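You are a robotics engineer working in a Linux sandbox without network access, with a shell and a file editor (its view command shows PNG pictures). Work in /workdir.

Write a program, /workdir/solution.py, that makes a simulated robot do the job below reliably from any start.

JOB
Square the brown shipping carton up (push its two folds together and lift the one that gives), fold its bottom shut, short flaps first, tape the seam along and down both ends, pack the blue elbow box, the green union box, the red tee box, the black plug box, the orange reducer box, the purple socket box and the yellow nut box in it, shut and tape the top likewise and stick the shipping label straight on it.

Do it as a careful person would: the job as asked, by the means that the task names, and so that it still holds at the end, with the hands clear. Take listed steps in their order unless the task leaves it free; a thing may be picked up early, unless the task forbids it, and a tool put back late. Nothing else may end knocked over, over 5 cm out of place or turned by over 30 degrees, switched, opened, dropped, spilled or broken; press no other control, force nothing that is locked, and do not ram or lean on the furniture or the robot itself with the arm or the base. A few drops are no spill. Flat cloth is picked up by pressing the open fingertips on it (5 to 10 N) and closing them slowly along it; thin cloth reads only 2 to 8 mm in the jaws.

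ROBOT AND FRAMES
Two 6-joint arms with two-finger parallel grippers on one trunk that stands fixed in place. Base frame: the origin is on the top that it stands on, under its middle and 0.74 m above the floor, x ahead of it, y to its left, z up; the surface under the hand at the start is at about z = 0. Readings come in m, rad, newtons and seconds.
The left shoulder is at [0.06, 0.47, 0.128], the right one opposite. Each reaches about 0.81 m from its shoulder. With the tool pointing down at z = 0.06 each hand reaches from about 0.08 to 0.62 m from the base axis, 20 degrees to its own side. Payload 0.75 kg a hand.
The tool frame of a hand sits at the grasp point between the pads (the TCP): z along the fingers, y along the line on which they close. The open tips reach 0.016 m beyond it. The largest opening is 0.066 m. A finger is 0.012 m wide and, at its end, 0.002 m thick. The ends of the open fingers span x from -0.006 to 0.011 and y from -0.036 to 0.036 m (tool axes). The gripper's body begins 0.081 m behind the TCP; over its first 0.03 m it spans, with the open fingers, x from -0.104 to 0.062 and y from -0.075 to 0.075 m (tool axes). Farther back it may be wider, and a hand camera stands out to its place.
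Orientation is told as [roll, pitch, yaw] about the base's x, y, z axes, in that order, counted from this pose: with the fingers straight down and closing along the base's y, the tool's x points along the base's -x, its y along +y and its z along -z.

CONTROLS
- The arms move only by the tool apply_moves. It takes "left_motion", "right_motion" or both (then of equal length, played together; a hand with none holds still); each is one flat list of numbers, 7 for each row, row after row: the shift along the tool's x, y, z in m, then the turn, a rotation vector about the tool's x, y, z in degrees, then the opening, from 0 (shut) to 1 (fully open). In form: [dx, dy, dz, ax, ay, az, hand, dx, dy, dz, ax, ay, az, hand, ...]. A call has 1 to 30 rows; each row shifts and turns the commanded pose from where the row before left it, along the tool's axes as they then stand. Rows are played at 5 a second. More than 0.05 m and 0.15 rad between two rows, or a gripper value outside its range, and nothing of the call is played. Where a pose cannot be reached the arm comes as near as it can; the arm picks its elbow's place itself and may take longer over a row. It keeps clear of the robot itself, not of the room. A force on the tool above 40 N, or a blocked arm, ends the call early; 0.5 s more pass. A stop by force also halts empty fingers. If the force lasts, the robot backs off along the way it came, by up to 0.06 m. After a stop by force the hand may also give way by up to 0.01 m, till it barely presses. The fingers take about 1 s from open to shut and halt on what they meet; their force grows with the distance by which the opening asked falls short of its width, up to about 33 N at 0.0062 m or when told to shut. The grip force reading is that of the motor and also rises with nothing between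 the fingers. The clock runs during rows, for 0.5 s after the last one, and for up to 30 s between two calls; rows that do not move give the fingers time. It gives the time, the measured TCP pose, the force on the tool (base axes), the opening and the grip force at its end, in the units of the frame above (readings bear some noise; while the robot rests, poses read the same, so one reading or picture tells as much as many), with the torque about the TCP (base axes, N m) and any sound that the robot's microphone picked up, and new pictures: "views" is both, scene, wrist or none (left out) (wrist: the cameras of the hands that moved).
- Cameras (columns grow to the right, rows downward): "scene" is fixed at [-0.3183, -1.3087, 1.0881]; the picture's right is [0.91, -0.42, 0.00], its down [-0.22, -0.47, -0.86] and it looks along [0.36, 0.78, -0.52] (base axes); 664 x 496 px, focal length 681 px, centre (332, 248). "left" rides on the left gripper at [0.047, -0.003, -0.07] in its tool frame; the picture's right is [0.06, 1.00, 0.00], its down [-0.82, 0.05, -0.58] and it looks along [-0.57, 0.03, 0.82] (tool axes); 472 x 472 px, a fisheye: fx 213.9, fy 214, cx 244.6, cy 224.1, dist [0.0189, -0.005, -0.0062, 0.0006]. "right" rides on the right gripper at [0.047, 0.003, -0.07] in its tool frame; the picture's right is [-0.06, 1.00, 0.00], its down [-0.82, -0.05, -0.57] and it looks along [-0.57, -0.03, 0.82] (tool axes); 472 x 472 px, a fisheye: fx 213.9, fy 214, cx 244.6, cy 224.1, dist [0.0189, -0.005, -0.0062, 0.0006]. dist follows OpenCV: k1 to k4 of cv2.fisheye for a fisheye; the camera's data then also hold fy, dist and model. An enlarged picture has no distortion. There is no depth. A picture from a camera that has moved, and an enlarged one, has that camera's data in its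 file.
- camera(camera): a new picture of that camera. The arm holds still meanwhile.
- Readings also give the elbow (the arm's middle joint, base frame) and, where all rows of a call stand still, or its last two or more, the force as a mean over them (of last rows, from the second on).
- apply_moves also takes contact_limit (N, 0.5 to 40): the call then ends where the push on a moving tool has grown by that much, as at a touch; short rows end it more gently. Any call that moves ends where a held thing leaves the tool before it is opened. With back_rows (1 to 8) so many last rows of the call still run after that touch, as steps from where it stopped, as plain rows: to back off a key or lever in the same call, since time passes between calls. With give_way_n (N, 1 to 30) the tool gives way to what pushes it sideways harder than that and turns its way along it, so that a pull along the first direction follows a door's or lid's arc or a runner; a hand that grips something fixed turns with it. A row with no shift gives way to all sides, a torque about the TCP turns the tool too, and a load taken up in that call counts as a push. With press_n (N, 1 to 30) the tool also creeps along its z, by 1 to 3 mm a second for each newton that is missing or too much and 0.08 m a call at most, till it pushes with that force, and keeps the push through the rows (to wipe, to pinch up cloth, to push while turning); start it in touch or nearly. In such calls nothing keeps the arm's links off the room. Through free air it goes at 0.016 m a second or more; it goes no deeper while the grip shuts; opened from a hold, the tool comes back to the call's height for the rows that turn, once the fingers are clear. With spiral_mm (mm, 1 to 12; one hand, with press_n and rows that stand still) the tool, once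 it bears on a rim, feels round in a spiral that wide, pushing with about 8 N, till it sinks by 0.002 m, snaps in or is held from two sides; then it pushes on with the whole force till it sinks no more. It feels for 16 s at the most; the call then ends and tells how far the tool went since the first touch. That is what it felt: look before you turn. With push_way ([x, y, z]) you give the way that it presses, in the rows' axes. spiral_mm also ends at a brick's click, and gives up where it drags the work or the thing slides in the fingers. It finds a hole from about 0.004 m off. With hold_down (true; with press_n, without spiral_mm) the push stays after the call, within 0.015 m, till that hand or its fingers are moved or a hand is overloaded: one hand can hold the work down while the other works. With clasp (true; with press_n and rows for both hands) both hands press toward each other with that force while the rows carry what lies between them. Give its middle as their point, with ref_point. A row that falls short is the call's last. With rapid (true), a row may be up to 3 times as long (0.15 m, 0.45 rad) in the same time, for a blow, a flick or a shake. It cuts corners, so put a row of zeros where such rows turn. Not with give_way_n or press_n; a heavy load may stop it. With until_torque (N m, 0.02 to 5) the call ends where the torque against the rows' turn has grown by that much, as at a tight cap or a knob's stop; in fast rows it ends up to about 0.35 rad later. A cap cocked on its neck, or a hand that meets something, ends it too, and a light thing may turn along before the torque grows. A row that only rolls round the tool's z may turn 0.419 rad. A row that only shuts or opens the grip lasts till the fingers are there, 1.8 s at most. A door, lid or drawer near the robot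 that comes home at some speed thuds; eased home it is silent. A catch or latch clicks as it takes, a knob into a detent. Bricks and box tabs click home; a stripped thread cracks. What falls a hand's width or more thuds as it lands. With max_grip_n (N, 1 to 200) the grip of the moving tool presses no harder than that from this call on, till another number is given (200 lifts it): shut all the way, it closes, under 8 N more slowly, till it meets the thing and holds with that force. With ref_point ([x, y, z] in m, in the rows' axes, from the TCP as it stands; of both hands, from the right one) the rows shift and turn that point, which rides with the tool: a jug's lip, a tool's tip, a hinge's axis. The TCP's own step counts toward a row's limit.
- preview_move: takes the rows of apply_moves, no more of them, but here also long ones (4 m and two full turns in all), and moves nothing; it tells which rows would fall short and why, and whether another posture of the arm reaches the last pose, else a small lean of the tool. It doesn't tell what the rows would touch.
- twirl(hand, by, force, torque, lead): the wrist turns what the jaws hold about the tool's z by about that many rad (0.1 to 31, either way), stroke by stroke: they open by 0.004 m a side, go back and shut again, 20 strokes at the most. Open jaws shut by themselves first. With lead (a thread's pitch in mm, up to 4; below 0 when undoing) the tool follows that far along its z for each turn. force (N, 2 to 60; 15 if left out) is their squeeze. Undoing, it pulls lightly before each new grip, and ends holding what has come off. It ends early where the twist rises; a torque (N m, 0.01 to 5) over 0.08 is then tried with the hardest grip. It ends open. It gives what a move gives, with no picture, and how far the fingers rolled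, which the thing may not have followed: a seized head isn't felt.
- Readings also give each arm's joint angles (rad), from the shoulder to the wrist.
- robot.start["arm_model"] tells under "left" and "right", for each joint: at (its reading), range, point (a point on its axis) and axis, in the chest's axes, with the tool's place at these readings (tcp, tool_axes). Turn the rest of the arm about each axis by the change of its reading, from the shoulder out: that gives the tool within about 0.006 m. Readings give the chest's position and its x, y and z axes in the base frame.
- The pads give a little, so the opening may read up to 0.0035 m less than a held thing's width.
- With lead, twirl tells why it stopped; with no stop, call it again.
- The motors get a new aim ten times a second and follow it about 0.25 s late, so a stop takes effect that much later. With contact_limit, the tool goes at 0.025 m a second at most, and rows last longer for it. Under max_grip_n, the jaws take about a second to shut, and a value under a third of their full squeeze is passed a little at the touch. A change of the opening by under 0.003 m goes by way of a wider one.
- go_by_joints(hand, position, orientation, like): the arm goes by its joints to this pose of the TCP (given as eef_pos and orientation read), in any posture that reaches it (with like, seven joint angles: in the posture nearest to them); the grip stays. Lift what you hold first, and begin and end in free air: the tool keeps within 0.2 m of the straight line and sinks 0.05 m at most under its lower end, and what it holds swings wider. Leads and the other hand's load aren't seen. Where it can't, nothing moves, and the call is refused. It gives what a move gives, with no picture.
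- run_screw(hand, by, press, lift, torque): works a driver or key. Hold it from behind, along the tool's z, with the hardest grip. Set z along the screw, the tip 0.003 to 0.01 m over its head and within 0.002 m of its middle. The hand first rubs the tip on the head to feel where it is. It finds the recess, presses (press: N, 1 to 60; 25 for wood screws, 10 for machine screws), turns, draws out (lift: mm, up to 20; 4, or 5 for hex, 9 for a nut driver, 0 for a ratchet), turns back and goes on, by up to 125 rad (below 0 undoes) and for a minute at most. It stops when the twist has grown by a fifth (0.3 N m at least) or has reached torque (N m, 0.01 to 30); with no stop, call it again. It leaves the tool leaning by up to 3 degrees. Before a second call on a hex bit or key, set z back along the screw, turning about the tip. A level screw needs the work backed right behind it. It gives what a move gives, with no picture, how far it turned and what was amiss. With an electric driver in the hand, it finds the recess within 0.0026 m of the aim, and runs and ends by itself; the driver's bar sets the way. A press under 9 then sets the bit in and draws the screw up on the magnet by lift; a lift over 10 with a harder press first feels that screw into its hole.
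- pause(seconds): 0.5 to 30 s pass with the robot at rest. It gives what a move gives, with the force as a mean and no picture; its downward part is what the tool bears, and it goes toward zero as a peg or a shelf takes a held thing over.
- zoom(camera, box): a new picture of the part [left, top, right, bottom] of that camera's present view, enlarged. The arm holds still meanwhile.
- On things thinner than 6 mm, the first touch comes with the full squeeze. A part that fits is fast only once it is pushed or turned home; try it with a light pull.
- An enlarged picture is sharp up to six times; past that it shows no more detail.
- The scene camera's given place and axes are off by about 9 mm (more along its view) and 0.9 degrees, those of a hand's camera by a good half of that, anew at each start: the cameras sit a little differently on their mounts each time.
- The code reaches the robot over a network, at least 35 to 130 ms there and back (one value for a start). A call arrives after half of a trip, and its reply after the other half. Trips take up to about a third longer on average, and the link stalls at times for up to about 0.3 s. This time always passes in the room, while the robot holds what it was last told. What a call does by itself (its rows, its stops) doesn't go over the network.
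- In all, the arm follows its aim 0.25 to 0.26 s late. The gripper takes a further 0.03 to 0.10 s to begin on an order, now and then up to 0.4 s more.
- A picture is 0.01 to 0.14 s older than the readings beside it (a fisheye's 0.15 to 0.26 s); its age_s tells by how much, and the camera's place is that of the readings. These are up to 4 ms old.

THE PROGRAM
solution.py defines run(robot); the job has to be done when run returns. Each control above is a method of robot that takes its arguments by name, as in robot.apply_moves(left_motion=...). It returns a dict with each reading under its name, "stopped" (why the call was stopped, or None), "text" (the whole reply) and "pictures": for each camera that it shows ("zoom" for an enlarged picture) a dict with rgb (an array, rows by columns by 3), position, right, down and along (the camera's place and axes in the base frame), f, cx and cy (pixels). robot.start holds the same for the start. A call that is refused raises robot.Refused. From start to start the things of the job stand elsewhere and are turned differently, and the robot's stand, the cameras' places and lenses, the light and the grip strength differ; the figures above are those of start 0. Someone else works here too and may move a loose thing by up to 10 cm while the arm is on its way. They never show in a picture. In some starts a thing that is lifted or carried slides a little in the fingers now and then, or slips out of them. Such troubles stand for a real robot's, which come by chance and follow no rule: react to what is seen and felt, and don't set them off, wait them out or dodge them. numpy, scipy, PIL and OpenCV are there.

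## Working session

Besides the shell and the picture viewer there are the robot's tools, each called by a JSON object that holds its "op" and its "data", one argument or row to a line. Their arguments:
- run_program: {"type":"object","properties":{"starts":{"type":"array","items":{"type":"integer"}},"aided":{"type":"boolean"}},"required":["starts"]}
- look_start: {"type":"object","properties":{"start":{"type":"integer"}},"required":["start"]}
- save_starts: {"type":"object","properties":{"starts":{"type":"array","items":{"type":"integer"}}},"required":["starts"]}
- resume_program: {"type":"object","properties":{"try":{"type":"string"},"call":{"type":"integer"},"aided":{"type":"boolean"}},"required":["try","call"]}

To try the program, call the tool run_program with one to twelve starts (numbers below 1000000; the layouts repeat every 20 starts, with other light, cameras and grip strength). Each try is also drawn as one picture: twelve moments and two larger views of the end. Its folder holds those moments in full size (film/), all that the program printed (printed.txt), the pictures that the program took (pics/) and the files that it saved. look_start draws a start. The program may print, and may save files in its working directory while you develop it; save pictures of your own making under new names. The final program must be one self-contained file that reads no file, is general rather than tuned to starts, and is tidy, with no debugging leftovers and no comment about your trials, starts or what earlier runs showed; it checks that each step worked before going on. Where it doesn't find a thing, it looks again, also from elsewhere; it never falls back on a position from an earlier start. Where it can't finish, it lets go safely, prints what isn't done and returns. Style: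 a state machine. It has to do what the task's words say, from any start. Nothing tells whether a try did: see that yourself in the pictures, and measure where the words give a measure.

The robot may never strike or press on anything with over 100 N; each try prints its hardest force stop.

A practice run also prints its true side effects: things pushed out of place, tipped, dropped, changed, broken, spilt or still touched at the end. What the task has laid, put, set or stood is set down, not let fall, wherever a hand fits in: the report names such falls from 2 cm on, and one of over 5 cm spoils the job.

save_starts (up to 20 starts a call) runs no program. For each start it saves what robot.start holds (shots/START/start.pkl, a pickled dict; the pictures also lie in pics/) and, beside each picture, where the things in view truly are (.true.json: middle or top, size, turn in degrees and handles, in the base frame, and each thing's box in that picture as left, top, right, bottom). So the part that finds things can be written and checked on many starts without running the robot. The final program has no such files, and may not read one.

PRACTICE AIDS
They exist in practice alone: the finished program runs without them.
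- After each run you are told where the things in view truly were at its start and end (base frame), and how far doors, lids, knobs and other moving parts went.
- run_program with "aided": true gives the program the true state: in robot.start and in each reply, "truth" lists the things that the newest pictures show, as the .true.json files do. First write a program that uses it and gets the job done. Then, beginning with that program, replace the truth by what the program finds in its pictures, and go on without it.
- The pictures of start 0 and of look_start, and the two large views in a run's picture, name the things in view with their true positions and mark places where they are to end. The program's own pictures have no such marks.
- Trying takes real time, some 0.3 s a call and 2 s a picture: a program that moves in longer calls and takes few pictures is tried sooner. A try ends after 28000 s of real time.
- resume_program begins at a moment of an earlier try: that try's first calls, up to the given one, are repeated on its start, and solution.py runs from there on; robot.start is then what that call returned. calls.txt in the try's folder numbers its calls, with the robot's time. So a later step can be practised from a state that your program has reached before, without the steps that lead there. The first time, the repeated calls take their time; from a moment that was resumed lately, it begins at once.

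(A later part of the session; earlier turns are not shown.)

```bash
cd /workdir; cat tmp/mockC.txt | grep -v "packed, sealed" | grep -v '{}$' | cut -c1-160; cat > dev/tl.sh <<'E'
#!/bin/bash
# tl.sh run_start pattern before after : log lines round the first match
n=$(grep -m${5:-1} -n "$2" /workdir/runs/$1/log.txt | tail -1 | cut -d: -f1); sed -n "$((n-$3)),$((n+$4))p" /workdir/runs/$1/log.txt | sed -e 's/TRUE None yawNone tiltNone aNone//; s/TRUE None/T/; s/TRUE/T/; s/yawNone tiltNone//; s/aNone//; s/  */ /g; s/\[ /[/g; s/ tilt90//; s/ [a-z]B[0-9]*//g; s/the readings are from after the stop.*//; s/ < script_run:[0-9]*//; s/:[0-9][0-9]* </ </g; s/the force on the tool passed its limit//' | grep -v "snap \|stops so far" | cut -c1-${W:-150}
E
chmod +x dev/tl.sh; for s in 31 32 39 23; do echo == $s; dev/tl.sh 084_start$s "TROUBLE.* tape:" 13 1; done
```

```text
seed 2
seed 3
-- 16 tape: the right arm has no way to do this
t972 cpu66 pics209 calls377 {('tape', 'bottom', 0): 1}
-- 19 tape: the right arm has no way to do this
t914 cpu48 pics192 calls351 {('tape', 'top', 7): 1}
== 31
#504 t967 edge roller[79 13 13] rot[8 0 -1] r[1 -3 14] w22 T [366 6 52] yaw-49.0 a88 bT90 fT90 lT90 rT90
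#505 t970 aside roller[80 13 13] rot[8 1 -2] l[0 3 -2] w0 T yaw-49.0 bT90 fT90 lT90 rT90
#506 t975 apply_moves heard: rip, rip, rip
#506 t975 along roller[-77 12 13] rot[8 1 0] r[1 -3 15] w22 T yaw-49.0 bT90 fT90 lT90 rT90
#507 t978 anchor roller[-76 13 13] rot[8 1 -1] l[1 -3 18] w0 T yaw-49.0 bT90 fT90 lT90 rT90
#508 t981 apply_moves heard: rip
#508 t981 over roller[-115 8 5] rot[6 -18 0] r[-1 0 9] w22 T yaw-49.0 bT90 fT90 lT90 rT90
#509 t984 tilt roller[-142 5 -7] rot[1 -35 1] r[1 0 -3] w22 T yaw-49.0 bT90 fT90 lT90 rT90
#510 t987 meet roller[-122 6 -16] rot[2 -50 2] r[-2 1 -3] w22 T yaw-49.0 bT90 fT90 lT90 rT90
#511 t989 apply_moves heard: rip
#511 t989 down roller[-123 5 -46] rot[2 -51 5] r[-9 1 -1] w25 T yaw-49.0 bT90 fT90 lT90 rT90
#512 t990 off roller[-149 12 -49] rot[2 -43 5] r[1 0 -4] w25 T yaw-49.0 bT90 fT90 lT90 rT90
#513 t992 apply_moves STOP stopped in row 4 (right hand):  at 40 N (
#513 t992 TROUBLE follow < run < tape < do_tape:3253 :: a move was stopped: stopped in row 4 (right hand):  at 40 N (
#513 t992 ===== recover cpu 90 pics 185 real 1626
== 32
#531 t1014 stick roller[127 6 -40] rot[1 -9 -1] r[5 -4 -5] w22 T [326 -10 52] yaw-55.0 a88 bT90 fT90 lT90 rT90
#532 t1017 apply_moves heard: rip
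#532 t1017 climb roller[112 22 22] rot[6 -3 1] r[0 0 -4] w22 T [326 -10 52] yaw-55.0 a88 bT90 fT90 lT90 rT90
#533 t1019 apply_moves heard: rip
#533 t1019 edge roller[72 15 14] rot[8 1 0] r[1 -3 10] w22 T [326 -10 52] yaw-55.0 a88 bT90 fT90 lT90 rT90
#534 t1022 aside roller[71 14 15] rot[8 1 0] l[-1 1 -2] w0 T yaw-55.0 bT90 fT90 lT90 rT90
#535 t1027 apply_moves heard: rip, rip, rip
#535 t1027 along roller[-83 12 14] rot[8 1 -1] r[0 -3 10] w22 T yaw-55.0 a88 bT90 fT90 lT90 rT90
#536 t1030 anchor roller[-84 12 14] rot[8 1 0] l[1 -6 19] w0 T yaw-55.0 bT90 fT90 lT90 rT90
#537 t1033 apply_moves heard: rip
#537 t1033 over roller[-118 6 7] rot[6 -19 0] r[2 -1 4] w22 T yaw-55.0 bT90 fT90 lT90 rT90
#538 t1036 tilt roller[-152 7 -5] rot[3 -36 3] r[0 2 -5] w22 T yaw-55.0 bT90 fT90 lT90 rT90
#539 t1039 apply_moves STOP stopped in row 10 (right hand):  at 40 N (
#539 t1039 TROUBLE follow < run < tape < do_tape:3253 :: a move was stopped: stopped in row 10 (right hand):  at 40 N (
#539 t1039 ===== recover cpu 104 pics 198 real 1719
== 39
#599 t1107 touch roller[127 2 -41] rot[1 -9 0] r[3 -3 -3] w22 T [308 2 55] yaw-56.0 tilt92 a88 bT89 fT90 lT90 rT90
#600 t1108 apply_moves heard: rip
#600 t1108 stick roller[128 4 -41] rot[1 -8 0] r[6 -5 -4] w22 T [308 2 55] yaw-56.0 tilt92 a88 bT89 fT90 lT90 rT90
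#601 t1110 apply_moves heard: rip
#601 t1110 climb roller[113 23 23] rot[7 -3 1] r[1 1 -3] w22 T [308 2 55] yaw-56.0 tilt92 a88 bT89 fT90 lT90 rT90
#602 t1113 edge roller[72 16 13] rot[9 2 0] r[1 -3 9] w21 T [308 2 55] yaw-56.0 tilt92 a88 bT90 fT90 lT90 rT90
#603 t1116 aside roller[69 15 13] rot[9 2 0] l[-1 1 -1] w0 T yaw-56.0 tilt92 bT89 fT90 lT90 rT90
#604 t1120 apply_moves heard: snap
#604 t1120 along roller[-86 15 14] rot[10 2 -1] r[1 -5 10] w21 T yaw-56.0 tilt92 bT89 fT90 lT90 rT90
#605 t1123 anchor roller[-86 23 14] rot[12 2 -1] l[1 0 16] w0 T yaw-56.0 tilt88 bT90 fT90 lT90 rT90
#606 t1127 over roller[-123 27 11] rot[13 -18 1] r[0 -2 7] w21 T yaw-56.0 tilt88 bT52 fT90 lT90 rT90
#607 t1130 tilt roller[-155 25 -11] rot[9 -34 4] r[1 0 -7] w21 T yaw-56.0 tilt88 bT52 fT90 lT90 rT90
#608 t1133 apply_moves STOP stopped in row 10 (right hand):  at 40 N (
#608 t1133 TROUBLE follow < run < tape < do_tape:3253 :: a move was stopped: stopped in row 10 (right hand):  at 40 N (
#608 t1133 ===== recover cpu 106 pics 232 real 1876
== 23
#627 t1143 apply_moves heard: rip
#627 t1143 climb roller[114 6 25] rot[3 -3 2] r[2 0 -3] w22 T [336 -29 52] yaw-63.0 a90 bT90 fT90 lT90 rT90
#628 t1145 apply_moves heard: rip
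#628 t1145 edge roller[72 -4 12] rot[4 1 0] r[1 -2 7] w22 T [336 -29 52] yaw-63.0 a90 bT90 fT90 lT90 rT90
#629 t1147 aside roller[70 -6 11] rot[4 1 0] l[0 4 -2] w0 T yaw-63.0 bT90 fT90 lT90 rT90
#630 t1152 apply_moves heard: rip, rip, rip
#630 t1152 along roller[-85 -6 12] rot[4 2 0] r[1 -3 7] w22 T yaw-63.0 bT90 fT90 lT90 rT90
#631 t1154 anchor roller[-85 -6 11] rot[4 2 0] l[2 -4 17] w0 T yaw-63.0 bT90 fT90 lT90 rT90
#632 t1158 apply_moves heard: rip
#632 t1158 over roller[-119 -9 6] rot[3 -18 0] r[3 -2 2] w22 T yaw-63.0 bT90 fT90 lT90 rT90
#633 t1161 apply_moves heard: rip
#633 t1161 tilt roller[-154 -4 -6] rot[1 -34 1] r[0 1 -8] w22 T yaw-63.0 bT90 fT90 lT90 rT90
#634 t1164 apply_moves STOP stopped in row 10 (right hand):  at 40 N (
#634 t1164 TROUBLE follow < run < tape < do_tape:3253 :: a move was stopped: stopped in row 10 (right hand):  at 40 N (
#634 t1164 ===== recover cpu 123 pics 236 real 1851
```

```bash
cd /workdir && for p in "31 505 530" "32 534 552" "23 629 645" "30 480 510"; do set -- $p; echo == $1; awk -v a=$2 -v b=$3 '$1>=a&&$1<=b&&$2==1{printf "%d q",$1; for(i=4;i<=10;i++)printf " %.2f",$i; printf " way"; for(i=11;i<=15;i++)printf " %d",$i; printf " F"; for(i=16;i<=18;i++)printf " %.0f",$i; printf " T"; for(i=19;i<=21;i++)printf " %.1f",$i; print ""}' runs/084_start$1/ft.txt | head -16; done; head -2 runs/084_start31/ft.txt; dev/tl.sh 084_start32 "TROUBLE.* tape:" 0 24
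```

```text
== 31
506 q 1.25 0.33 1.82 0.52 -1.10 -0.56 1.00 way 1 -1 1 -1 -1 F -2 -11 6 T -0.1 0.3 0.2
508 q 1.41 0.45 1.61 0.59 -1.01 -1.00 1.00 way 1 -1 1 1 -1 F -2 -14 2 T 0.1 -0.1 -0.2
509 q 1.49 0.62 1.35 0.65 -0.86 -1.37 1.00 way 1 -1 1 1 -1 F -2 -19 -4 T 0.5 0.0 -0.2
510 q 1.50 0.67 1.35 0.61 -0.79 -1.58 -1.00 way -1 1 -1 -1 1 F -0 23 -8 T 0.1 0.5 0.2
511 q 1.50 0.67 1.41 0.56 -0.74 -1.73 -1.00 way 1 1 -1 -1 1 F -4 6 4 T 0.2 0.8 0.0
512 q 1.51 0.70 1.33 0.62 -0.77 -1.67 1.00 way 1 -1 1 -1 1 F -0 -18 -1 T -0.1 0.2 0.1
513 q 1.49 0.70 1.36 0.62 -0.80 -1.53 -1.00 way -1 1 0 1 1 F -1 -11 -2 T 0.5 0.1 -0.1
515 q 1.50 0.70 1.29 0.72 -0.69 -1.64 0.18 way -1 -1 1 1 -1 F 1 5 -0 T -0.1 0.4 0.2
516 q 1.51 0.69 1.25 0.62 -0.55 -1.55 -1.00 way 1 -1 -1 -1 1 F 1 4 -1 T -0.1 0.2 0.2
517 q 1.50 0.69 1.28 0.69 -0.62 -1.59 -1.00 way 1 1 1 -1 -1 F -1 -6 -2 T 0.5 0.2 -0.3
518 q 1.50 0.69 1.19 0.85 -0.52 -1.75 0.18 way -1 -1 1 1 -1 F 1 6 1 T -0.1 0.4 0.2
520 q 1.19 0.43 1.09 1.10 -0.36 0.20 -1.00 way -1 1 1 -1 -1 F 10 21 -3 T -0.4 -0.2 0.3
521 q 0.46 0.04 1.39 1.53 0.46 0.49 -1.00 way 1 -1 -1 1 1 F -11 -4 -8 T -0.1 -0.3 -0.3
522 q -0.30 0.54 1.39 0.73 1.99 1.99 -1.00 way 1 1 -1 1 1 F 2 1 -1 T -0.2 -0.1 -0.2
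523 q -0.40 0.61 1.47 0.61 2.05 2.32 -1.00 way 1 1 -1 1 1 F 1 1 -0 T -0.3 -0.0 -0.2
526 q -0.48 0.49 1.65 0.68 1.89 2.23 -1.00 way -1 1 1 -1 -1 F 14 -8 -9 T -0.0 0.7 0.2
== 32
535 q 1.38 0.33 1.87 0.71 -1.35 -0.64 1.00 way 1 -1 1 -1 -1 F -1 -13 4 T 0.0 0.2 0.2
537 q 1.50 0.47 1.61 0.73 -1.21 -1.08 1.00 way 1 -1 1 1 -1 F 0 -17 2 T -0.0 -0.2 -0.2
538 q 1.56 0.67 1.30 0.79 -1.01 -1.45 1.00 way 1 -1 1 1 -1 F -0 -21 -3 T 0.4 -0.0 -0.1
539 q 1.56 0.74 1.31 0.78 -0.93 -1.66 -1.00 way -1 1 -1 -1 1 F 1 -1 -2 T 0.4 -0.0 -0.2
541 q 1.57 0.74 1.26 0.86 -0.85 -1.75 0.55 way -1 -1 1 1 -1 F -0 6 -1 T 0.2 0.2 0.1
542 q 1.55 0.73 1.28 0.86 -0.83 -1.69 -1.00 way -1 0 1 1 1 F 1 -0 -2 T 0.1 0.3 0.3
543 q 1.57 0.73 1.24 0.85 -0.86 -1.75 1.00 way 1 -1 -1 -1 -1 F 1 -20 -3 T 0.2 0.2 0.1
544 q 1.57 0.73 1.16 1.00 -0.75 -1.92 1.00 way -1 -1 1 1 -1 F 0 8 -1 T 0.1 0.4 0.2
545 q 1.53 0.73 1.15 1.06 -0.63 -1.82 -1.00 way 1 1 -1 1 1 F 1 7 0 T 0.1 0.4 0.2
546 q 1.58 0.72 1.16 1.00 -0.77 -1.93 1.00 way 1 1 -1 -1 -1 F 0 8 1 T 0.0 0.4 0.3
547 q 1.59 0.72 1.02 1.21 -0.67 -2.20 1.00 way -1 -1 1 1 -1 F -0 28 -20 T 0.3 0.1 -0.2
549 q 1.57 0.72 1.03 1.23 -0.65 -2.15 -1.00 way 1 1 1 -1 1 F 0 -17 -5 T 0.2 0.2 0.3
550 q 1.58 0.72 1.01 1.22 -0.68 -2.20 1.00 way -1 -1 -1 -1 -1 F 0 29 -18 T 0.1 0.3 0.3
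552 q 1.57 0.71 1.04 1.19 -0.64 -2.06 -1.00 way -1 1 1 1 1 F -0 -13 -3 T 0.2 0.2 0.1
== 23
630 q 1.38 0.33 1.82 0.78 -1.34 -0.70 1.00 way 1 -1 1 -1 -1 F -0 -13 4 T -0.1 0.2 0.3
632 q 1.48 0.50 1.52 0.81 -1.21 -1.16 1.00 way 1 -1 1 1 -1 F 0 -17 1 T -0.1 -0.3 -0.1
633 q 1.53 0.73 1.16 0.88 -1.01 -1.56 1.00 way 1 -1 1 1 -1 F -1 -23 -4 T 0.4 -0.0 -0.2
634 q 1.54 0.81 1.15 0.91 -0.92 -1.79 -1.00 way -1 1 -1 -1 1 F -1 -20 -4 T 0.5 -0.1 -0.2
636 q 1.54 0.81 1.09 1.00 -0.85 -1.89 -0.16 way -1 -1 1 1 -1 F 1 9 0 T 0.1 0.4 0.2
637 q 1.54 0.81 1.13 0.95 -0.81 -1.88 -1.00 way -1 -1 1 1 1 F 0 -19 -3 T 0.1 0.1 0.3
638 q 1.54 0.81 1.07 1.01 -0.86 -1.89 -1.00 way 1 -1 1 -1 -1 F 0 -16 -5 T 0.1 0.1 0.4
639 q 1.54 0.81 0.97 1.14 -0.79 -2.05 -1.00 way -1 -1 1 1 -1 F 0 9 1 T 0.1 0.4 0.3
640 q 1.56 0.81 0.98 1.09 -0.89 -2.02 -1.00 way -1 1 1 1 1 F -1 -8 -2 T 0.4 -0.1 -0.2
641 q 1.53 0.81 0.96 1.14 -0.78 -2.05 -1.00 way 1 -1 1 1 -1 F -2 -22 -6 T 0.5 -0.1 -0.2
642 q 1.53 0.81 0.80 1.35 -0.72 -2.33 -1.00 way -1 -1 1 1 -1 F 1 22 -19 T 0.3 -0.1 -0.3
643 q 1.52 0.81 0.82 1.36 -0.71 -2.32 -1.00 way -1 1 1 1 1 F 0 -19 -6 T 0.2 0.0 0.3
644 q 1.54 0.81 0.80 1.35 -0.73 -2.35 1.00 way -1 -1 -1 -1 -1 F 3 19 -21 T 0.1 -0.0 0.3
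== 30
484 q 0.68 0.20 2.23 -0.11 -1.25 -0.02 1.00 way 1 1 1 -1 -1 F 2 -0 3 T -0.1 0.3 0.1
485 q 0.74 0.20 2.23 -0.05 -1.24 -0.08 1.00 way 0 0 1 0 -1 F 3 -2 -7 T 0.1 -0.4 0.1
486 q 0.76 0.19 2.23 0.03 -1.23 -0.05 1.00 way -1 0 1 1 0 F 4 -4 -15 T -0.5 -0.8 0.1
487 q 0.73 0.05 2.15 -0.03 -1.02 0.03 -1.00 way -1 -1 -1 1 0 F 2 2 -14 T 0.3 -0.1 -0.1
488 q 0.85 0.06 2.21 0.15 -1.14 -0.07 1.00 way 1 -1 1 -1 -1 F -5 -9 4 T 0.0 0.2 0.1
490 q 1.29 0.21 2.00 0.58 -1.20 -0.44 1.00 way 1 -1 1 -1 -1 F -0 -11 5 T -0.1 0.3 0.2
492 q 1.46 0.34 1.80 0.65 -1.11 -0.87 1.00 way 1 -1 1 1 -1 F -2 -12 1 T 0.2 -0.2 -0.1
493 q 1.55 0.51 1.56 0.70 -0.98 -1.24 1.00 way 1 -1 1 1 -1 F 0 -16 -3 T 0.4 0.0 -0.1
494 q 1.56 0.56 1.56 0.66 -0.91 -1.45 -1.00 way -1 1 -1 -1 1 F -1 20 -9 T 0.1 0.4 0.2
495 q 1.55 0.57 1.60 0.61 -0.89 -1.52 -1.00 way 1 1 -1 -1 1 F -4 8 4 T 0.4 0.7 0.0
496 q 1.57 0.60 1.53 0.66 -0.91 -1.50 1.00 way 1 -1 1 -1 1 F 2 -15 -0 T -0.1 0.2 0.2
497 q 1.37 0.18 1.73 0.72 -0.93 -0.80 -1.00 way -1 1 0 1 1 F 2 17 -6 T 0.3 0.0 -0.3
499 q 1.24 0.07 1.85 0.64 -0.89 -0.60 -1.00 way -1 1 -1 1 1 F 4 15 -5 T 0.2 0.0 -0.2
500 q 1.20 0.04 1.57 -0.24 0.59 -1.61 -1.00 way -1 -1 -1 1 -1 F 1 2 -11 T 0.4 0.3 0.0
501 q 0.72 0.34 1.72 -0.66 1.79 -2.03 -1.00 way 1 1 1 1 -1 F 1 2 -2 T 0.1 0.1 0.2
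502 q 0.51 0.34 1.84 -0.45 2.06 -2.17 -1.00 way 1 1 1 1 -1 F 3 2 -2 T 0.2 0.0 0.1
2 0 0.0 -0.211 -0.401 1.97 0.077 1.237 -0.223 1.0 -1.0 1.0 1.0 -1.0 1.0 9.3 -2.5 5.3 0.0 0.28 0.03
4 1 0.0 0.211 -0.401 1.972 -0.077 1.234 0.223 1.0 -1.0 1.0 -1.0 -1.0 1.0 10.2 1.5 4.6 0.01 0.36 0.01
#539 t1039 TROUBLE follow < run < tape < do_tape:3253 :: a move was stopped: stopped in row 10 (right hand):  at 40 N (
#539 t1039 ===== recover cpu 104 pics 198 real 1719
#540 t1041 meet l[2 3 15] w0 T yaw-55.0 a88 bT90 fT90 lT90 rT90
#541 t1042 apply_moves STOP stopped in row 5 (right hand): the arm was blocked; the commanded pose is now the measured one stopped in row 5 (right han
#541 t1042 meet r[0 0 0] w22 T yaw-55.0 a88 bT90 fT90 lT90 rT90
#541 t1042 ===== return_gun cpu 104 pics 198 real 1723
#541 t1042 go r 0.35 [18, 0, -90] q[-0.2 0.3 1.9 0.4 2. 2.1]
#542 t1044 apply_moves STOP stopped in row 4 (right hand):  at 40 N (
#543 t1045 TROUBLE run_plan < <genexpr> < travel < go < prepare < put_gun_back < do_return_gun:3260 :: an arm met something on its way
#543 t1045 ===== recover cpu 104 pics 198 real 1727
#544 t1047 apply_moves STOP stopped in row 5 (right hand): the arm was blocked; the commanded pose is now the measured one stopped in row 5 (right han
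#544 t1047 meet r[0 0 0] w22 T yaw-55.0 a88 bT90 fT90 lT90 rT90
#544 t1047 ===== return_gun cpu 104 pics 198 real 1729
#544 t1047 go r 0.35 [18, 0, -90] q[-0.2 0.3 1.9 0.4 2. 2.1]
#545 t1050 apply_moves STOP stopped in row 6 (right hand):  at 40 N (
#546 t1051 TROUBLE run_plan < <genexpr> < travel < go < prepare < put_gun_back < do_return_gun:3260 :: an arm met something on its way
#546 t1051 ===== recover cpu 105 pics 198 real 1733
#547 t1052 meet r[-7 9 -29] w22 T yaw-55.0 a88 bT90 fT90 lT90 rT90
#547 t1052 ===== return_gun cpu 105 pics 198 real 1735
#547 t1052 go r 0.34 [18, 0, -90] q[-0.2 0.3 1.9 0.4 2. 2.1]
#549 t1055 apply_moves STOP stopped in row 3 (right hand):  at 40 N (
#550 t1056 TROUBLE run_plan < <genexpr> < travel < go < prepare < put_gun_back < do_return_gun:3260 :: an arm met something on its way
#550 t1056 ===== recover cpu 106 pics 198 real 1740
#550 t1056 ===== return_gun cpu 106 pics 198 real 1740
#550 t1056 go r 0.34 [18, 0, -90] q[-0.2 0.3 1.9 0.4 2. 2.1]
```

```bash
cd /workdir; wc -l src/*.py; cat src/m_tape.py
```

```text
   114 src/a_geometry.py
   117 src/b_arm.py
   188 src/c_things.py
   170 src/d_belief.py
   407 src/e_view.py
   427 src/f_arms.py
   245 src/g_eyes.py
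   201 src/h_handwork.py
    83 src/i_survey.py
   227 src/j_boxes.py
   246 src/k_squaring.py
   219 src/l_flaps.py
   214 src/m_tape.py
   139 src/n_turning.py
    76 src/o_packing.py
   118 src/p_label.py
   229 src/y_job.py
   197 src/z_dev.py
  3617 total
# ---------------------------------------------------------------- taping

GUN_GRIP, GUN_OPENING, HANDLE = np.array([-0.053, -0.017, 0]), 0.046, 0.024
GUN_IN_HAND = turn(1, 25 * DEG) @ FINGERS_DOWN @ HALF_ROLL
GUN_HELD = as_state(-GUN_IN_HAND.T @ GUN_GRIP, GUN_IN_HAND.T)
GUN_UPRIGHT = np.column_stack([-Z, X, -Y])
GUN_CORNERS = np.vstack([solid.corners + place for solid, place in zip(MODELS["gun"].solids, MODELS["gun"].places)])
GUN_WAYS = [(abs(turned) / 60 + abs(swivel) / 400, turned, swivel, toward) for turned in (0, 4, -4, 8, -8, 13, -13, 18, -18)
            for swivel, toward in ((0, -90), (0, 90), (-60, -30), (-80, 0), (65, 20))]


def gun_rising(p, G, swivel, toward):
    """Poses of the gun from lying flat to hanging free. Lifted flat it would twist in the pads,
    so it is swivelled to suit the wrist and tipped over while the bench still bears it."""
    swivelled = turn(2, swivel * DEG) @ G
    axis = cross(Z, heading(azimuth_of(swivelled[:, 0]) + toward))
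    axes = [turn(2, share * swivel * DEG) @ G for share in (0, 0.33, 0.66, 1)]
    axes += [rot(axis * angle * DEG) @ swivelled for angle in (16, 32, 48, 64)]
    poses = [(p * FLAT + (0.002 - (GUN_CORNERS @ R.T)[:, 2].min()) * Z, R) for R in axes]
    return poses + [(poses[-1][0] + 0.06 * Z, axes[-1])]


class Taping(Folding):
    def gun_grip(self, hand, turned, swivel, toward):
        """Take the lying gun by its handle. Fingers that come askew keep off the roll and first squeeze the gun straight."""
        p, G = self.belief.pose("gun")
        shy = 0.0005 * max(0, -turned) * X
        first, G = p + G @ (GUN_GRIP - shy), turn(2, turned * DEG) @ G
        point, R = first + G @ shy, G @ GUN_IN_HAND
        return {"hover": [Pose(first - 0.1 * R[:, 2], R, GUN_OPENING)],
                "down": [Pose(first - back * R[:, 2], R, GUN_OPENING) for back in (0.04, 0)],
                "straighten": [Pose(first, R, 0.0)] * 2 + [Pose(first, R, 0.034)] * 2 + [Pose(point, R, 0.034)],
                "lift": [Pose(p + G @ GUN_GRIP, G @ GUN_IN_HAND, 0.0)
                         for p, G in gun_rising(point - G @ GUN_GRIP, G, swivel, toward)]}

    def pick_gun(self):
        arms, belief = self.arms, self.belief
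        self.inspect("gun", ["right"])
        p, G = belief.pose("gun")
        arms.walls[0] = max(arms.walls[0], (p + GUN_CORNERS @ G.T)[:, 0].max() + 0.03)
        lifts = [(cost, self.gun_grip("right", *way)["lift"], way) for cost, *way in GUN_WAYS]
        with belief.supposing():
            belief["gun"][:], belief.holder["gun"] = GUN_HELD, "right"
            choices = arms.rate("right", lifts, Room(arms, "right", other=False), 10, least=0.004)
        script = self.prepare("gun", self.gun_grip, {"right": [(-choice.score, *choice.option[2]) for choice in choices]})
        if "gun" not in self.dropped and (self.gun_home is None or norm(belief.pose("gun")[0] - self.gun_left_at) > 0.025):
            self.gun_home = belief.pose("gun")
            self.gun_left_at = self.gun_home[0]
        script.run("down", step=0.015, slack=0.009)
        if script.variants["right"][0] < 0:
            script.run("straighten")
        arms.grip(right=0.0)
        if not HANDLE - 0.006 < arms.width("right") < HANDLE + 0.005:
            arms.grip(right=GUN_OPENING)
            belief.loosen("gun", JUST_FOUND)
            raise Trouble("the gun's handle was missed")
        arms.hold("gun", "right", np.zeros(6))
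        belief.set("gun", GUN_HELD, [0.003, 0.0005, 0.002, 0.004, 0.01, 0.01])
        script.run("lift", step=0.012)

    def doubt_gun(self, angle):
        """The gun can pivot between the pads."""
        state = self.belief["gun"]
        self.belief.loosen("gun", [0.002, 0, 0.002])
        self.belief.stretch("gun", np.r_[cross(Y, state[:3]), 0, 0, 1] * angle * DEG)

    def gun_return(self, hand, turned, swivel, toward):
        """The way back down. A gun that has pivoted is set on its nose, and the bench turns it straight."""
        p, G = self.gun_home[0], turn(2, turned * DEG) @ self.gun_home[1]
        if toward is None:
            nose = ROLLER - GUN_WIDTH / 2 * Z
            down = [Pose(p + G @ (nose + turn(1, droop * DEG) @ (GUN_GRIP - nose)) + 0.002 * Z, G @ GUN_IN_HAND, 0.0)
                    for droop in (75, 60, 45, 30, 15, 0)]
            hover = down[0]._replace(p=down[0].p + 0.05 * Z)
        else:
            hover, *down = [self.holding("gun", *pose) for pose in gun_rising(p, G, swivel, toward)[::-1]]
        opened = down[-1]._replace(opening=GUN_OPENING)
        return {"hover": [hover], "down": down[:1] * (8 - len(down)) + down, "open": [opened] * 2,
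                "leave": [opened._replace(p=opened.p - 0.1 * opened.R[:, 2])]}

    def put_gun_back(self):
        belief = self.belief
        self.doubt_gun(6)
        ways = GUN_WAYS + [(1 + abs(turned) / 60, turned, 0, None) for turned in (0, 8, -8, 18, -18)]
        script = self.prepare("gun", self.gun_return, {"right": ways})
        script.run("down", step=0.012)
        belief.let_go("gun", JUST_FOUND)
        self.dropped.add("gun")
        belief.set("gun", as_state(self.gun_home[0], turn(2, script.variants["right"][0] * DEG) @ self.gun_home[1]), JUST_FOUND)
        script.run("open", "leave", step=0.02)
        if not self.glance("gun", ["right"]).confirms("gun"):
            self.inspect("gun", ["right"])
        self.gun_left_at = belief.pose("gun")[0]
        self.dropped.discard("gun")

    def gun_is_home(self):
        p, G = self.belief.pose("gun")
        return norm(p - self.gun_home[0]) < 0.035 and norm(rotvec(G @ self.gun_home[1].T)) < 25 * DEG

    def gun_stroke(self, twist):
        """The roller runs up the far end, along the seam and down the near end. It hops the edges, on which it would
        catch. Against the ends the gun gives in the fingers, so there the hand is twisted further to press it on."""
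        site = self.site("left")

        def at(s, z, tilt=0, twist=0, w=0.0):
            G = site.R @ turn(2, 1.5 * DEG * (s > END)) @ turn(1, -tilt * DEG) @ GUN_UPRIGHT
            pose = self.holding("gun", site.top(s, w, ROLLER_RADIUS + 0.001 + z) - G @ ROLLER, G)
            return pose._replace(R=rot(site.R[:, 1] * twist * DEG) @ pose.R)

        def on_seam(s, tilt=0):
            return at(s, -0.01, tilt, w=-0.012)

        return {"hover": [at(0.17, 0.06)], "hold": [], "lower": [at(0.15, 0, 4), at(0.141, -0.052, 8)],
                "touch": [at(0.12, -0.052, 8)], "stick": [at(0.12, -0.052, 8, twist), at(0.12, -0.049, 8, twist)],
                "climb": [at(0.12, -0.048, 8, twist + 3), at(0.12, -0.011, 8, twist + 3), at(0.114, 0.014, 3)],
                "edge": [at(0.096, 0.015), on_seam(0.093), on_seam(0.075)], "aside": [],
                "along": [on_seam(-0.08)], "anchor": [], "over": [on_seam(-0.105, 12), on_seam(-0.12, 18)],
                "tilt": [at(-0.132, -0.008, 26), at(-0.146, -0.008, 36)],
                "meet": [at(-0.14, -0.011, 52), at(-0.122, -0.014, 52)],
                "down": [at(-0.122, -0.014, 52, -twist - 4), at(-0.122, -0.046, 52, -twist - 4)],
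                "off": [at(-0.134, -0.03, 52, -twist / 2)],
                "tear": [at(-0.15, 0.04, 25), at(-0.11, 0.08, 6)], "leave": [at(-0.06, 0.09)]}

    def steadying(self, flip, azimuth, aside, pitch):
        """The left hand first holds the flaps shut, and then the carton down."""
        site = self.site("left")
        first = np.clip(self.folds()[0].min(), 42, 90)

        def across(fold, lift=0.0):
            inward, up = swung(fold, 0.055, 0.003)
            return tip_pose(site.by_long(HALF, up + lift + 0.005, 0), site.axes(azimuth, 60, 180 * flip),
                            min(FULL_OPENING, 2 * (HALF - inward) - 0.003))

        def beside(z, out=0.0):
            return tip_pose(site.top(0.02, 0.058 + out, z), site.axes(aside, pitch, 180 * flip), 0.0)

        return {"hover": [across(first, 0.05)],
                "hold": [across(first, 0.01), across(first), across((first + 90) / 2), across(90), across(90, -0.012)],
                "aside": [across(90, 0.02), across(90, 0.06), beside(0.06, 0.025)],
                "anchor": [beside(0.02), beside(-0.013)], "leave": [beside(0.06, 0.025)]}

    def stroking(self, hand, *variant):
        return self.gun_stroke(*variant) if hand == "right" else self.steadying(*variant)

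    STROKES = {"right": [(0, 14)],
               "left": [(abs(azimuth) / 150 + abs(aside + 50) / 150 + (pitch - 45) / 150, flip, azimuth, aside, pitch)
                        for flip in (0, 1) for azimuth in (0, -12) for aside in (-50, -65, -35) for pitch in (45, 57)]}

    def tape(self):
        """One strip. The sound of the unwinding tape tells that it has taken."""
        arms = self.arms
        self.doubt_gun(8)
        script = self.prepare("carton", self.stroking, self.STROKES, UPPER_FLAPS)
        if "gun" in self.eyes.unsure:
            raise Trouble("the gun does not sit in the fingers as it should")
        self.expect_flaps(90, 90, 89, doubt=1, shift=0.006)
        script.run("hold", step=0.01, slack=0.02)
        script.run("lower", step=0.02, slack=0.015)
        arms.heard = ""
        script.run("touch", step=0.008)
        for twist in range(6, 27, 4):
            script.stages["right"] = self.gun_stroke(twist)
            script.run("stick")
            if "rip" in arms.heard:
                break
        else:
            script.run("touch", "lower", "hover", step=0.016)
            raise Trouble("the tape did not take on the far end")
        script.run("climb", "edge", step=0.008)
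        self.eyes.sealed, self.eyes.doubts = True, []
        script.run("aside", step=0.02)
        script.run("along", "anchor", "over", "tilt", step=0.008)
        for more in (0, 5, 10):
            script.stages["right"] = self.gun_stroke(twist + more)
            arms.heard = ""
            script.run("meet", "down", "off", step=0.008)
            if "rip" in arms.heard:
                break
        script.run("tear", "leave", step=0.016)

    def tape_cover(self, views):
        """The shares of the seam, and of a tail down either end, on which the pictures show tape."""
        site, covers = self.site("left"), []
        lines = [(Z, [site.top(s, 0) for s in np.linspace(-0.1, 0.1, 21)])]
        lines += [(end * site.R[:, 0], [site.top(end * (END + CARD / 2), 0, -z) for z in np.linspace(0.012, 0.038, 7)])
                  for end in (1, -1)]
        for normal, line in lines:
            points = np.array(line)[:, None] + np.array([-0.04, -0.011, 0.011, 0.04])[:, None] * site.R[:, 1]
            taped = np.zeros(len(line), bool)
            for view in views:
                pixels = view.pixels(points)
                rgb = view.sample(pixels)
                seen = (view.shows(pixels) & (unit(view.p - points) @ normal > 0.25) & (robot_likeness(rgb) < 0.5)).all(axis=1)
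                tint = np.log(rgb[..., 0] + 0.02) - np.log(rgb[..., 2] + 0.02)
                taped |= seen & (np.abs(tint[:, [1, 2]] - tint[:, [0, 3]]).min(axis=1) > 0.17)
            covers.append(taped.mean())
        return covers

    def tape_holds(self):
        """Look at the carton from both ends: does tape run all along the seam and down the ends?"""
        options = {}
        for h in HANDS:
            site = self.site(h)
            options[h] = [(abs(aside) / 120 + abs(pitch - 45) / 80 + abs(distance - 0.22) * 4,
                           [vantage(site.top(-END, 0), azimuth_of(site.R[:, 0]) + aside, pitch, distance)])
                          for aside in (0, 20, -20, 40, -40) for pitch in (45, 35, 55) for distance in (0.22, 0.17)]
        self.go(self.arms.choose(options, other=False))
        views = [self.eyes.look(h) for h in HANDS] + [self.eyes.close_up(self.belief.pose("carton")[0], 0.24)]
        if not self.eyes.study(views).confirms("carton"):
            self.eyes.sealed = False
            raise Trouble("the carton is not as expected")
        return min(self.tape_cover(views)) > 0.84
```

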